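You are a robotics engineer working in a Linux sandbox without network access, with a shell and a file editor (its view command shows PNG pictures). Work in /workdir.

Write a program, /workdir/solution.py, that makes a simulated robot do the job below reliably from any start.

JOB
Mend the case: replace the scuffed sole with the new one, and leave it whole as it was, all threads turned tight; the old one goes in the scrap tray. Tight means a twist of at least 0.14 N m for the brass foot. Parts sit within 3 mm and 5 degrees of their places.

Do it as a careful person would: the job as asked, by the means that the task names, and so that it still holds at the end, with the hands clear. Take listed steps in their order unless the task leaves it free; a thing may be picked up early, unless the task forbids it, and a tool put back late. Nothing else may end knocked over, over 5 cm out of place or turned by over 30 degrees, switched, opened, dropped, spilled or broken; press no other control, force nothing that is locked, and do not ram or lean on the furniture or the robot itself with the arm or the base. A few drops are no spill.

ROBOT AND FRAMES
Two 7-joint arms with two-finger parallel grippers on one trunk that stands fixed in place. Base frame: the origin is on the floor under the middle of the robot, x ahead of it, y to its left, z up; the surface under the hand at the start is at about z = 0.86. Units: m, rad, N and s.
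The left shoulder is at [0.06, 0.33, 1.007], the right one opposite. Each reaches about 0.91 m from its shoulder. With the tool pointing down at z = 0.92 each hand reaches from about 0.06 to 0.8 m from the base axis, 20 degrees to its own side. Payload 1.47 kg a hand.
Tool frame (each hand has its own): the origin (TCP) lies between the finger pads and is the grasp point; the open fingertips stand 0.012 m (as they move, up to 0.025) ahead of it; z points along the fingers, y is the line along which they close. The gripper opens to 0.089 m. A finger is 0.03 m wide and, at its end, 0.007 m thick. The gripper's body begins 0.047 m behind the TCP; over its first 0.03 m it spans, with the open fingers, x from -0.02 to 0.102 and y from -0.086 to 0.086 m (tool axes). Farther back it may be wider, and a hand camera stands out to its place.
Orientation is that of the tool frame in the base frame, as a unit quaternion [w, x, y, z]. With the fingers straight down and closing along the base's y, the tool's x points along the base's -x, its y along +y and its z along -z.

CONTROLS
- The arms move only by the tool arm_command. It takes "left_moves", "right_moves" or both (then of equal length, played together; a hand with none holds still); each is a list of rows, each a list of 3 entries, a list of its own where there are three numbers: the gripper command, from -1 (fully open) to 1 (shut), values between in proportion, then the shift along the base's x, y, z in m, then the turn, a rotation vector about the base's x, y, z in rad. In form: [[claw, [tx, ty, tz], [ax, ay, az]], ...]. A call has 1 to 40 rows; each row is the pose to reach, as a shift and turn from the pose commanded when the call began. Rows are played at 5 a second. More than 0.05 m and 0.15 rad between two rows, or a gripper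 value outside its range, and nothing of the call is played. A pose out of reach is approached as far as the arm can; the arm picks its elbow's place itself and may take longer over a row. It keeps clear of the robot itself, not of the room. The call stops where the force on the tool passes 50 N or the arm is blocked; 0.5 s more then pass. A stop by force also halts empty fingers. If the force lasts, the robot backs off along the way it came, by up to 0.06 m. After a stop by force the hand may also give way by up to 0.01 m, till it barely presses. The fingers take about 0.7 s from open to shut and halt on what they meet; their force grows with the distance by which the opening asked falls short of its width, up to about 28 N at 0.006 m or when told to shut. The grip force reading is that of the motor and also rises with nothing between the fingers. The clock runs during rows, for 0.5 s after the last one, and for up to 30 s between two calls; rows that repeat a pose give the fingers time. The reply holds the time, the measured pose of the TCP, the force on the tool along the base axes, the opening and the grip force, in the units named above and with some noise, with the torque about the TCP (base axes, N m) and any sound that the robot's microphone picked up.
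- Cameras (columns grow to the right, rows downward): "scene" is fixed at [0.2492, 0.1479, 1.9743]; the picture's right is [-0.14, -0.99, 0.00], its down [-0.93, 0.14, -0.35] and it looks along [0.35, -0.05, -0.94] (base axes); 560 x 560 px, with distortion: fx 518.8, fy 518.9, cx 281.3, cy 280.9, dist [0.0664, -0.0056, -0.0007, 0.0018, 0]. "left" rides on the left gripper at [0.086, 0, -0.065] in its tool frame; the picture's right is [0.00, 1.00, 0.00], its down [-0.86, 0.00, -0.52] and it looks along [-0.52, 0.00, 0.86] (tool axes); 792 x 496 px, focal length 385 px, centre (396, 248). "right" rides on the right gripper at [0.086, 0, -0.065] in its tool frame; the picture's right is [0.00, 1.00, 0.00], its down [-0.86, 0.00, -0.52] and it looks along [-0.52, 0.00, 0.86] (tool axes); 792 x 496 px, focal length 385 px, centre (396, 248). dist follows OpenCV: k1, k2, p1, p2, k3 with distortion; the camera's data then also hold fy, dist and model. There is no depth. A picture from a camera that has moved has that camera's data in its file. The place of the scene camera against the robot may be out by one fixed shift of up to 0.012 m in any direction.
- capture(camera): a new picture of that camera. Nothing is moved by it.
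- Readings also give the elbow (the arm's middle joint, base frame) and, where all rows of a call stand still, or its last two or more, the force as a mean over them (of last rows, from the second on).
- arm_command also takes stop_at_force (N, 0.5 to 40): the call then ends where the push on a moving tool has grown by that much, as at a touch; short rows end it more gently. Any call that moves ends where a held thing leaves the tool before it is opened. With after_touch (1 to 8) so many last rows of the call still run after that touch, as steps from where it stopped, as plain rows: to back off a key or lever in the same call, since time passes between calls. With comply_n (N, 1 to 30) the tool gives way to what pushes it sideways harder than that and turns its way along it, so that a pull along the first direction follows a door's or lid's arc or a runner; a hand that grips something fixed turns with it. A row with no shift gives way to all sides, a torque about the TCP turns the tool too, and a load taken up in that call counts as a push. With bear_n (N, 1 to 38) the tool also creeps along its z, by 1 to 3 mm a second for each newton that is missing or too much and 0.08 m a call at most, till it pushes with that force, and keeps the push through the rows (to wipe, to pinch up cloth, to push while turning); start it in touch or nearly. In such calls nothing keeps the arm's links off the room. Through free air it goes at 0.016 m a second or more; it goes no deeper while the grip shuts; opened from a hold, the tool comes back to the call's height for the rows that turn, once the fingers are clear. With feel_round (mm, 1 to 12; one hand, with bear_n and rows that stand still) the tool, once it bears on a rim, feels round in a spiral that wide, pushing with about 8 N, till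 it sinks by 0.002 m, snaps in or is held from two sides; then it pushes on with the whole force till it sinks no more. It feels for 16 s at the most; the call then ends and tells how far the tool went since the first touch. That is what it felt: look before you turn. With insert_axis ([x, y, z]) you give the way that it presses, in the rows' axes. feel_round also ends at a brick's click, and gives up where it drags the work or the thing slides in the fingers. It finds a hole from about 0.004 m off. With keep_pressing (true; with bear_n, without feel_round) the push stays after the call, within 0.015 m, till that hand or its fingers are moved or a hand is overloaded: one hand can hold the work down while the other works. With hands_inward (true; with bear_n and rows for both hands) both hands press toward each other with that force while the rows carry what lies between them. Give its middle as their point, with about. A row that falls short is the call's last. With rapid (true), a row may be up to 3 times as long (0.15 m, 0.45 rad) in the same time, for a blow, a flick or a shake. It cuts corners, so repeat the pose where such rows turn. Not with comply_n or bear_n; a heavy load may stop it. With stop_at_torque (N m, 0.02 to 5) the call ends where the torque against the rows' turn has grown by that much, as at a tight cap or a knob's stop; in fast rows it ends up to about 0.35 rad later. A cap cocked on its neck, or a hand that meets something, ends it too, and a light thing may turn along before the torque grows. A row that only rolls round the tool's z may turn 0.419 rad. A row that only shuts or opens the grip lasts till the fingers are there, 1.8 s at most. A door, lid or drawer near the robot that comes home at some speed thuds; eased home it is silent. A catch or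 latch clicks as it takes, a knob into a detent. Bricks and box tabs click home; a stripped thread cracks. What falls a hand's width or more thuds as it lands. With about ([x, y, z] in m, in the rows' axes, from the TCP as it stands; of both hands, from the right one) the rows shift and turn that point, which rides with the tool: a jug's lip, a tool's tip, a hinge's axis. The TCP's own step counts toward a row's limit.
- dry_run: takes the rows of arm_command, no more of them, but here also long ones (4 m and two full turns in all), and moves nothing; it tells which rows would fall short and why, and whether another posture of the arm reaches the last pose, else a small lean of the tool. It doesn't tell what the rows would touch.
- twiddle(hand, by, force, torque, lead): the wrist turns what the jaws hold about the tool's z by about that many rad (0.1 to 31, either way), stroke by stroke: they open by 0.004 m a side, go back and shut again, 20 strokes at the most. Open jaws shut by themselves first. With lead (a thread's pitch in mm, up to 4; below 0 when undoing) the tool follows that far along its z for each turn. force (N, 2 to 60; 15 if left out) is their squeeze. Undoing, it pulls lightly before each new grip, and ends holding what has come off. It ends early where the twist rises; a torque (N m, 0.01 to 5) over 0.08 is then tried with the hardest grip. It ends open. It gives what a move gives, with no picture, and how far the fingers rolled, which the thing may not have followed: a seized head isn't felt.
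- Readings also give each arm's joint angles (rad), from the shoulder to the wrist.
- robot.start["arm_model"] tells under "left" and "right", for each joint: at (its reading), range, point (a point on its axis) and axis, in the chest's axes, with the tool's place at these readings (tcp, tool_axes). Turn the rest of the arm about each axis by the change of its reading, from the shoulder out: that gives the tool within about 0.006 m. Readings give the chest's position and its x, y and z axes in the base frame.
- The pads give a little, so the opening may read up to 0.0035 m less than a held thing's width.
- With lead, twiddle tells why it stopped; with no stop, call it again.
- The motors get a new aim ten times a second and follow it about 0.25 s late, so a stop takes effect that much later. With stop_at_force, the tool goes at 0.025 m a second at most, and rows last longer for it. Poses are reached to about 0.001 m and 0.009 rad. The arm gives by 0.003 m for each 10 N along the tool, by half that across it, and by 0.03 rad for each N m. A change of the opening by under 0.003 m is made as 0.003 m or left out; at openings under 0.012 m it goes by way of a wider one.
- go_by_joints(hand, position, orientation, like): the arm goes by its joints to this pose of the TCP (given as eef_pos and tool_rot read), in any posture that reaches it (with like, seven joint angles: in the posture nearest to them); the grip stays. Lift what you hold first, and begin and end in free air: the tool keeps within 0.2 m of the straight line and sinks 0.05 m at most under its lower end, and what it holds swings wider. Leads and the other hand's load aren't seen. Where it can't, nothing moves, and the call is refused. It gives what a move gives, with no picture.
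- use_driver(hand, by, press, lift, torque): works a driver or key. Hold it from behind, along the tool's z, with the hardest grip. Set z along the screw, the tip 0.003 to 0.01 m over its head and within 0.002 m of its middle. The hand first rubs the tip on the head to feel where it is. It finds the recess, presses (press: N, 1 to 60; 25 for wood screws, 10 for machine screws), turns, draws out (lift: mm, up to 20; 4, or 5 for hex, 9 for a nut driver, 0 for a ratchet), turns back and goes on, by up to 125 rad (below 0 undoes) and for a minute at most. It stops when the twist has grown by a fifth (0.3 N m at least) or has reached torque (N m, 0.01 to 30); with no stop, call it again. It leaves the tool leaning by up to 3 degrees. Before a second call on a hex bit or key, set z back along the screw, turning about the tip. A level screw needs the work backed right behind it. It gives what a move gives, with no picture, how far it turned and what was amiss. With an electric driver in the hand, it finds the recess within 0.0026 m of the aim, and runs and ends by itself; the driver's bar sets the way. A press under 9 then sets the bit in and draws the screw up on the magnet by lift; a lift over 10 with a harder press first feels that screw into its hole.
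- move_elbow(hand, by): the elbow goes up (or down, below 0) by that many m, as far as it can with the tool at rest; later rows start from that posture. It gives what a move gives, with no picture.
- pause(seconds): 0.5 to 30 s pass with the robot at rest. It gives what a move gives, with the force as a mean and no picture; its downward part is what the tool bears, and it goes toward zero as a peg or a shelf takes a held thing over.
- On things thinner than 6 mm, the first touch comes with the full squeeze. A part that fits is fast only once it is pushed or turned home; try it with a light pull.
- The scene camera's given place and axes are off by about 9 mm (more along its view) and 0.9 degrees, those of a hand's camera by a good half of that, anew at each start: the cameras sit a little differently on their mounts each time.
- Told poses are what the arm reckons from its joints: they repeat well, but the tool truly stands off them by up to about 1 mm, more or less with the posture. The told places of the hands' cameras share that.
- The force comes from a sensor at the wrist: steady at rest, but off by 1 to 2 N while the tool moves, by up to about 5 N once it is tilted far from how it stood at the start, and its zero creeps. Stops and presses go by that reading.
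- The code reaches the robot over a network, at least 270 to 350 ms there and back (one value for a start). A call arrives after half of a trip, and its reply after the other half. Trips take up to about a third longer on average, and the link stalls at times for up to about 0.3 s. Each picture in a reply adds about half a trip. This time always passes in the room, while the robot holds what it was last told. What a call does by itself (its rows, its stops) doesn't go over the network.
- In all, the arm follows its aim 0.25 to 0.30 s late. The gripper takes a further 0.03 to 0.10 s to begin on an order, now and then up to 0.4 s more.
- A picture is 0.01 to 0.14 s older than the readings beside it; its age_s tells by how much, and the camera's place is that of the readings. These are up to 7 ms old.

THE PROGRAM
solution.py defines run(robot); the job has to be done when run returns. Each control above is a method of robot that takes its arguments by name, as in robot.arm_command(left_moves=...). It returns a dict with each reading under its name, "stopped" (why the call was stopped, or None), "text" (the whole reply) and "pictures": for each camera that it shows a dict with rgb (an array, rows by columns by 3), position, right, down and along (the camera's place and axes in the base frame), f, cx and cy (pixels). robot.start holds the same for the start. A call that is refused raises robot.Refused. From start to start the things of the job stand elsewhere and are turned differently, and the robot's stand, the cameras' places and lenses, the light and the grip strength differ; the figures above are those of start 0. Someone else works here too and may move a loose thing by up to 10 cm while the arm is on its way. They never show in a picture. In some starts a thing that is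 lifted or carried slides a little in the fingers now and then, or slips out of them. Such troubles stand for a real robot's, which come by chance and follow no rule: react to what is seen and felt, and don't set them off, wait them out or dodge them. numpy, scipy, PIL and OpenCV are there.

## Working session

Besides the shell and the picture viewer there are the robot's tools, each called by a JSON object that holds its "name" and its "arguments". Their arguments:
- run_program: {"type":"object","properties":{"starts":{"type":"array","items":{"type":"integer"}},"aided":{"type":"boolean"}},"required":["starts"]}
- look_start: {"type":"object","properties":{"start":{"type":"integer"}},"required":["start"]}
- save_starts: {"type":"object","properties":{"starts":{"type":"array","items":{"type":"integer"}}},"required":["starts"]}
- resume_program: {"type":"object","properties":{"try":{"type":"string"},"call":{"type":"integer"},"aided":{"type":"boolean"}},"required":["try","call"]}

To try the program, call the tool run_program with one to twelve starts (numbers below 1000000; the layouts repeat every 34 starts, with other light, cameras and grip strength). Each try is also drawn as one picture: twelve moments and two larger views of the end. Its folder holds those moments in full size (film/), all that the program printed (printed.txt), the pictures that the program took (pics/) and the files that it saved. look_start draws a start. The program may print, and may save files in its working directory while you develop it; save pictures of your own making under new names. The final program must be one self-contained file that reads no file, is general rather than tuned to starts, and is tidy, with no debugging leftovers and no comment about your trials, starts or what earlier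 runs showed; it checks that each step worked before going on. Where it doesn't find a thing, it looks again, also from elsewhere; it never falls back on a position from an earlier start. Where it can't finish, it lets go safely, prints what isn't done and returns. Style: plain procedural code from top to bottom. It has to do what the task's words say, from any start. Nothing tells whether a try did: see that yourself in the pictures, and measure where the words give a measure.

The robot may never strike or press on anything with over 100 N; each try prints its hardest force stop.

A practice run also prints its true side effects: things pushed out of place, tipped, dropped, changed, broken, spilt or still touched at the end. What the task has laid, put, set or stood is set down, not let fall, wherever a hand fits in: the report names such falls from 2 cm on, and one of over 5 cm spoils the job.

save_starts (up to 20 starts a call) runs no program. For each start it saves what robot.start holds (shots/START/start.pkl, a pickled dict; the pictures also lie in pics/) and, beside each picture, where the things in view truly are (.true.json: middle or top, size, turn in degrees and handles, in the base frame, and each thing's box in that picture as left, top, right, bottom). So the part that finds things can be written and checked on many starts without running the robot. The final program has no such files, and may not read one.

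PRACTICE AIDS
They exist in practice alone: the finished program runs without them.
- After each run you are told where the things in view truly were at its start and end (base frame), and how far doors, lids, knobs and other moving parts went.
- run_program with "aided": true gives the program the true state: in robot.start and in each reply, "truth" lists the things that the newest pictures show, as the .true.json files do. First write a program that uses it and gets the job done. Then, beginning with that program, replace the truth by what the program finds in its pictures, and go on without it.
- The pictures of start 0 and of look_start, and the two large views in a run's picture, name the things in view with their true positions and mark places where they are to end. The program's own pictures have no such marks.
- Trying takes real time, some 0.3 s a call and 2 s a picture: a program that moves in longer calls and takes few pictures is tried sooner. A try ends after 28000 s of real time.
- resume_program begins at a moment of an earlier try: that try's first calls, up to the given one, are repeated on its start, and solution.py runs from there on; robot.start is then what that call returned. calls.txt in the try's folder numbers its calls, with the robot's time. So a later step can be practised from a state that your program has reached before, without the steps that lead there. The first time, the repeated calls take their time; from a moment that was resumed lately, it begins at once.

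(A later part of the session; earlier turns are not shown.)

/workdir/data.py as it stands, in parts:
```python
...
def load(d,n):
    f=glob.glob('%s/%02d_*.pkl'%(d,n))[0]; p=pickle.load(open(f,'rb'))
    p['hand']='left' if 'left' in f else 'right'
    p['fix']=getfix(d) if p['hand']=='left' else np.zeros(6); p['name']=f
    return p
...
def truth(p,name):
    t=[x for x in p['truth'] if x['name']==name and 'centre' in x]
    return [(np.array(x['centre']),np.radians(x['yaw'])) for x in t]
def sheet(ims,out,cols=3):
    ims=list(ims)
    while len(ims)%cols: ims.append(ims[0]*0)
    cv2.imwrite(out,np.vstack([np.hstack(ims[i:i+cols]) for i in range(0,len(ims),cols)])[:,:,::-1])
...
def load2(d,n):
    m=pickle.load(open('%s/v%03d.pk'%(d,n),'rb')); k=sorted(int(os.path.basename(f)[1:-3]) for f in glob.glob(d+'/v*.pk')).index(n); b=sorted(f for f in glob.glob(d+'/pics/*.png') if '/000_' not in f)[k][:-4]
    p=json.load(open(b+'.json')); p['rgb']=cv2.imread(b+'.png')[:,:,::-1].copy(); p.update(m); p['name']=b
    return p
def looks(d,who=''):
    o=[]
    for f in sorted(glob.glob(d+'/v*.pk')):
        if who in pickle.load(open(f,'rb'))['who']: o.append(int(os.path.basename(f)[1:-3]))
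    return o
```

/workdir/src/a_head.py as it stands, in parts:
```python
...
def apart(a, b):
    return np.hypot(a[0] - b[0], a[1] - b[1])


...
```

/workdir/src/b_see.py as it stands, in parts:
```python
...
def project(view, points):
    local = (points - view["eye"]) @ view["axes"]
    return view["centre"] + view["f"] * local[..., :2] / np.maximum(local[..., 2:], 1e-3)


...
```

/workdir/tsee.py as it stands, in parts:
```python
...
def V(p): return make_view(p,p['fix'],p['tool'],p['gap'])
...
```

```bash
cd /workdir && cat > t6.py <<'E'
from tsee import *
ims=[]
for d in ('runs/010_start22','runs/010_start9','runs/010_start32'):
    n=looks(d,'pick_foot')[0]; p=load2(d,n); v=V(p)
    c=min((c for c,a in truth(p,'brass foot')),key=lambda c:apart(c,p['tool'][0]))
    u=project(v,c).astype(int); ims.append(cv2.resize(p['rgb'][u[1]-60:u[1]+60,u[0]-60:u[0]+60],(330,330),interpolation=cv2.INTER_CUBIC))
d='runs/010_start22'
L=[n for n in looks(d) if n>444]
big=[]
for n in L:
    p=load2(d,n); v=V(p); u=project(v,np.array([.426,.067,.871])).astype(int)
    if 40<u[0]<750 and 40<u[1]<456 and v['eye'][0]<0.46 and len(ims)<6:
        print(n,p['who'],u); ims.append(cv2.resize(p['rgb'][u[1]-40:u[1]+40,u[0]-40:u[0]+40],(330,330),interpolation=cv2.INTER_CUBIC))
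sheet(ims,'pics/a.png')
E
python t6.py; python - <<'E'
import pickle
s=pickle.load(open('/workdir/shots/0/start.pkl','rb'))
print([ (j['range']) for j in s['arm_model']['left']['joints']] if 'joints' in s['arm_model']['left'] else s['arm_model']['left'])
E
```

```text
{'at': [0.73374, -0.26634, -0.09687, 1.77919, -0.02548, 1.62822, -2.50333], 'range': [[-3.05433, 3.05433], [-2.02458, 2.05949], [-3.05433, 3.05433], [-0.05236, 3.15905], [-3.05433, 3.05433], [-1.65806, 3.10669], [-3.05433, 3.05433]], 'point': [[0.06, 0.33, 0.0], [0.06, 0.33, 0.0], [0.0027, 0.3816, 0.2827], [0.0436, 0.3517, 0.2964], [0.3157, 0.152, 0.3932], [0.3157, 0.152, 0.3932], [0.3767, 0.1067, 0.2962]], 'axis': [[0.0, 0.0, -1.0], [0.6697, 0.7426, 0.0], [0.1955, -0.1763, -0.9647], [0.5973, 0.8016, -0.0255], [-0.8015, 0.5953, -0.0568], [0.5963, 0.8028, 0.0001], [0.0004, -0.0004, 1.0]], 'slides': [False, False, False, False, False, False, False], 'tcp': [0.3766, 0.1067, 0.1464], 'tool_axes': [[-1.0, 0.0006, 0.0004], [0.0006, 1.0, 0.0004], [-0.0004, 0.0004, -1.0]]}
```

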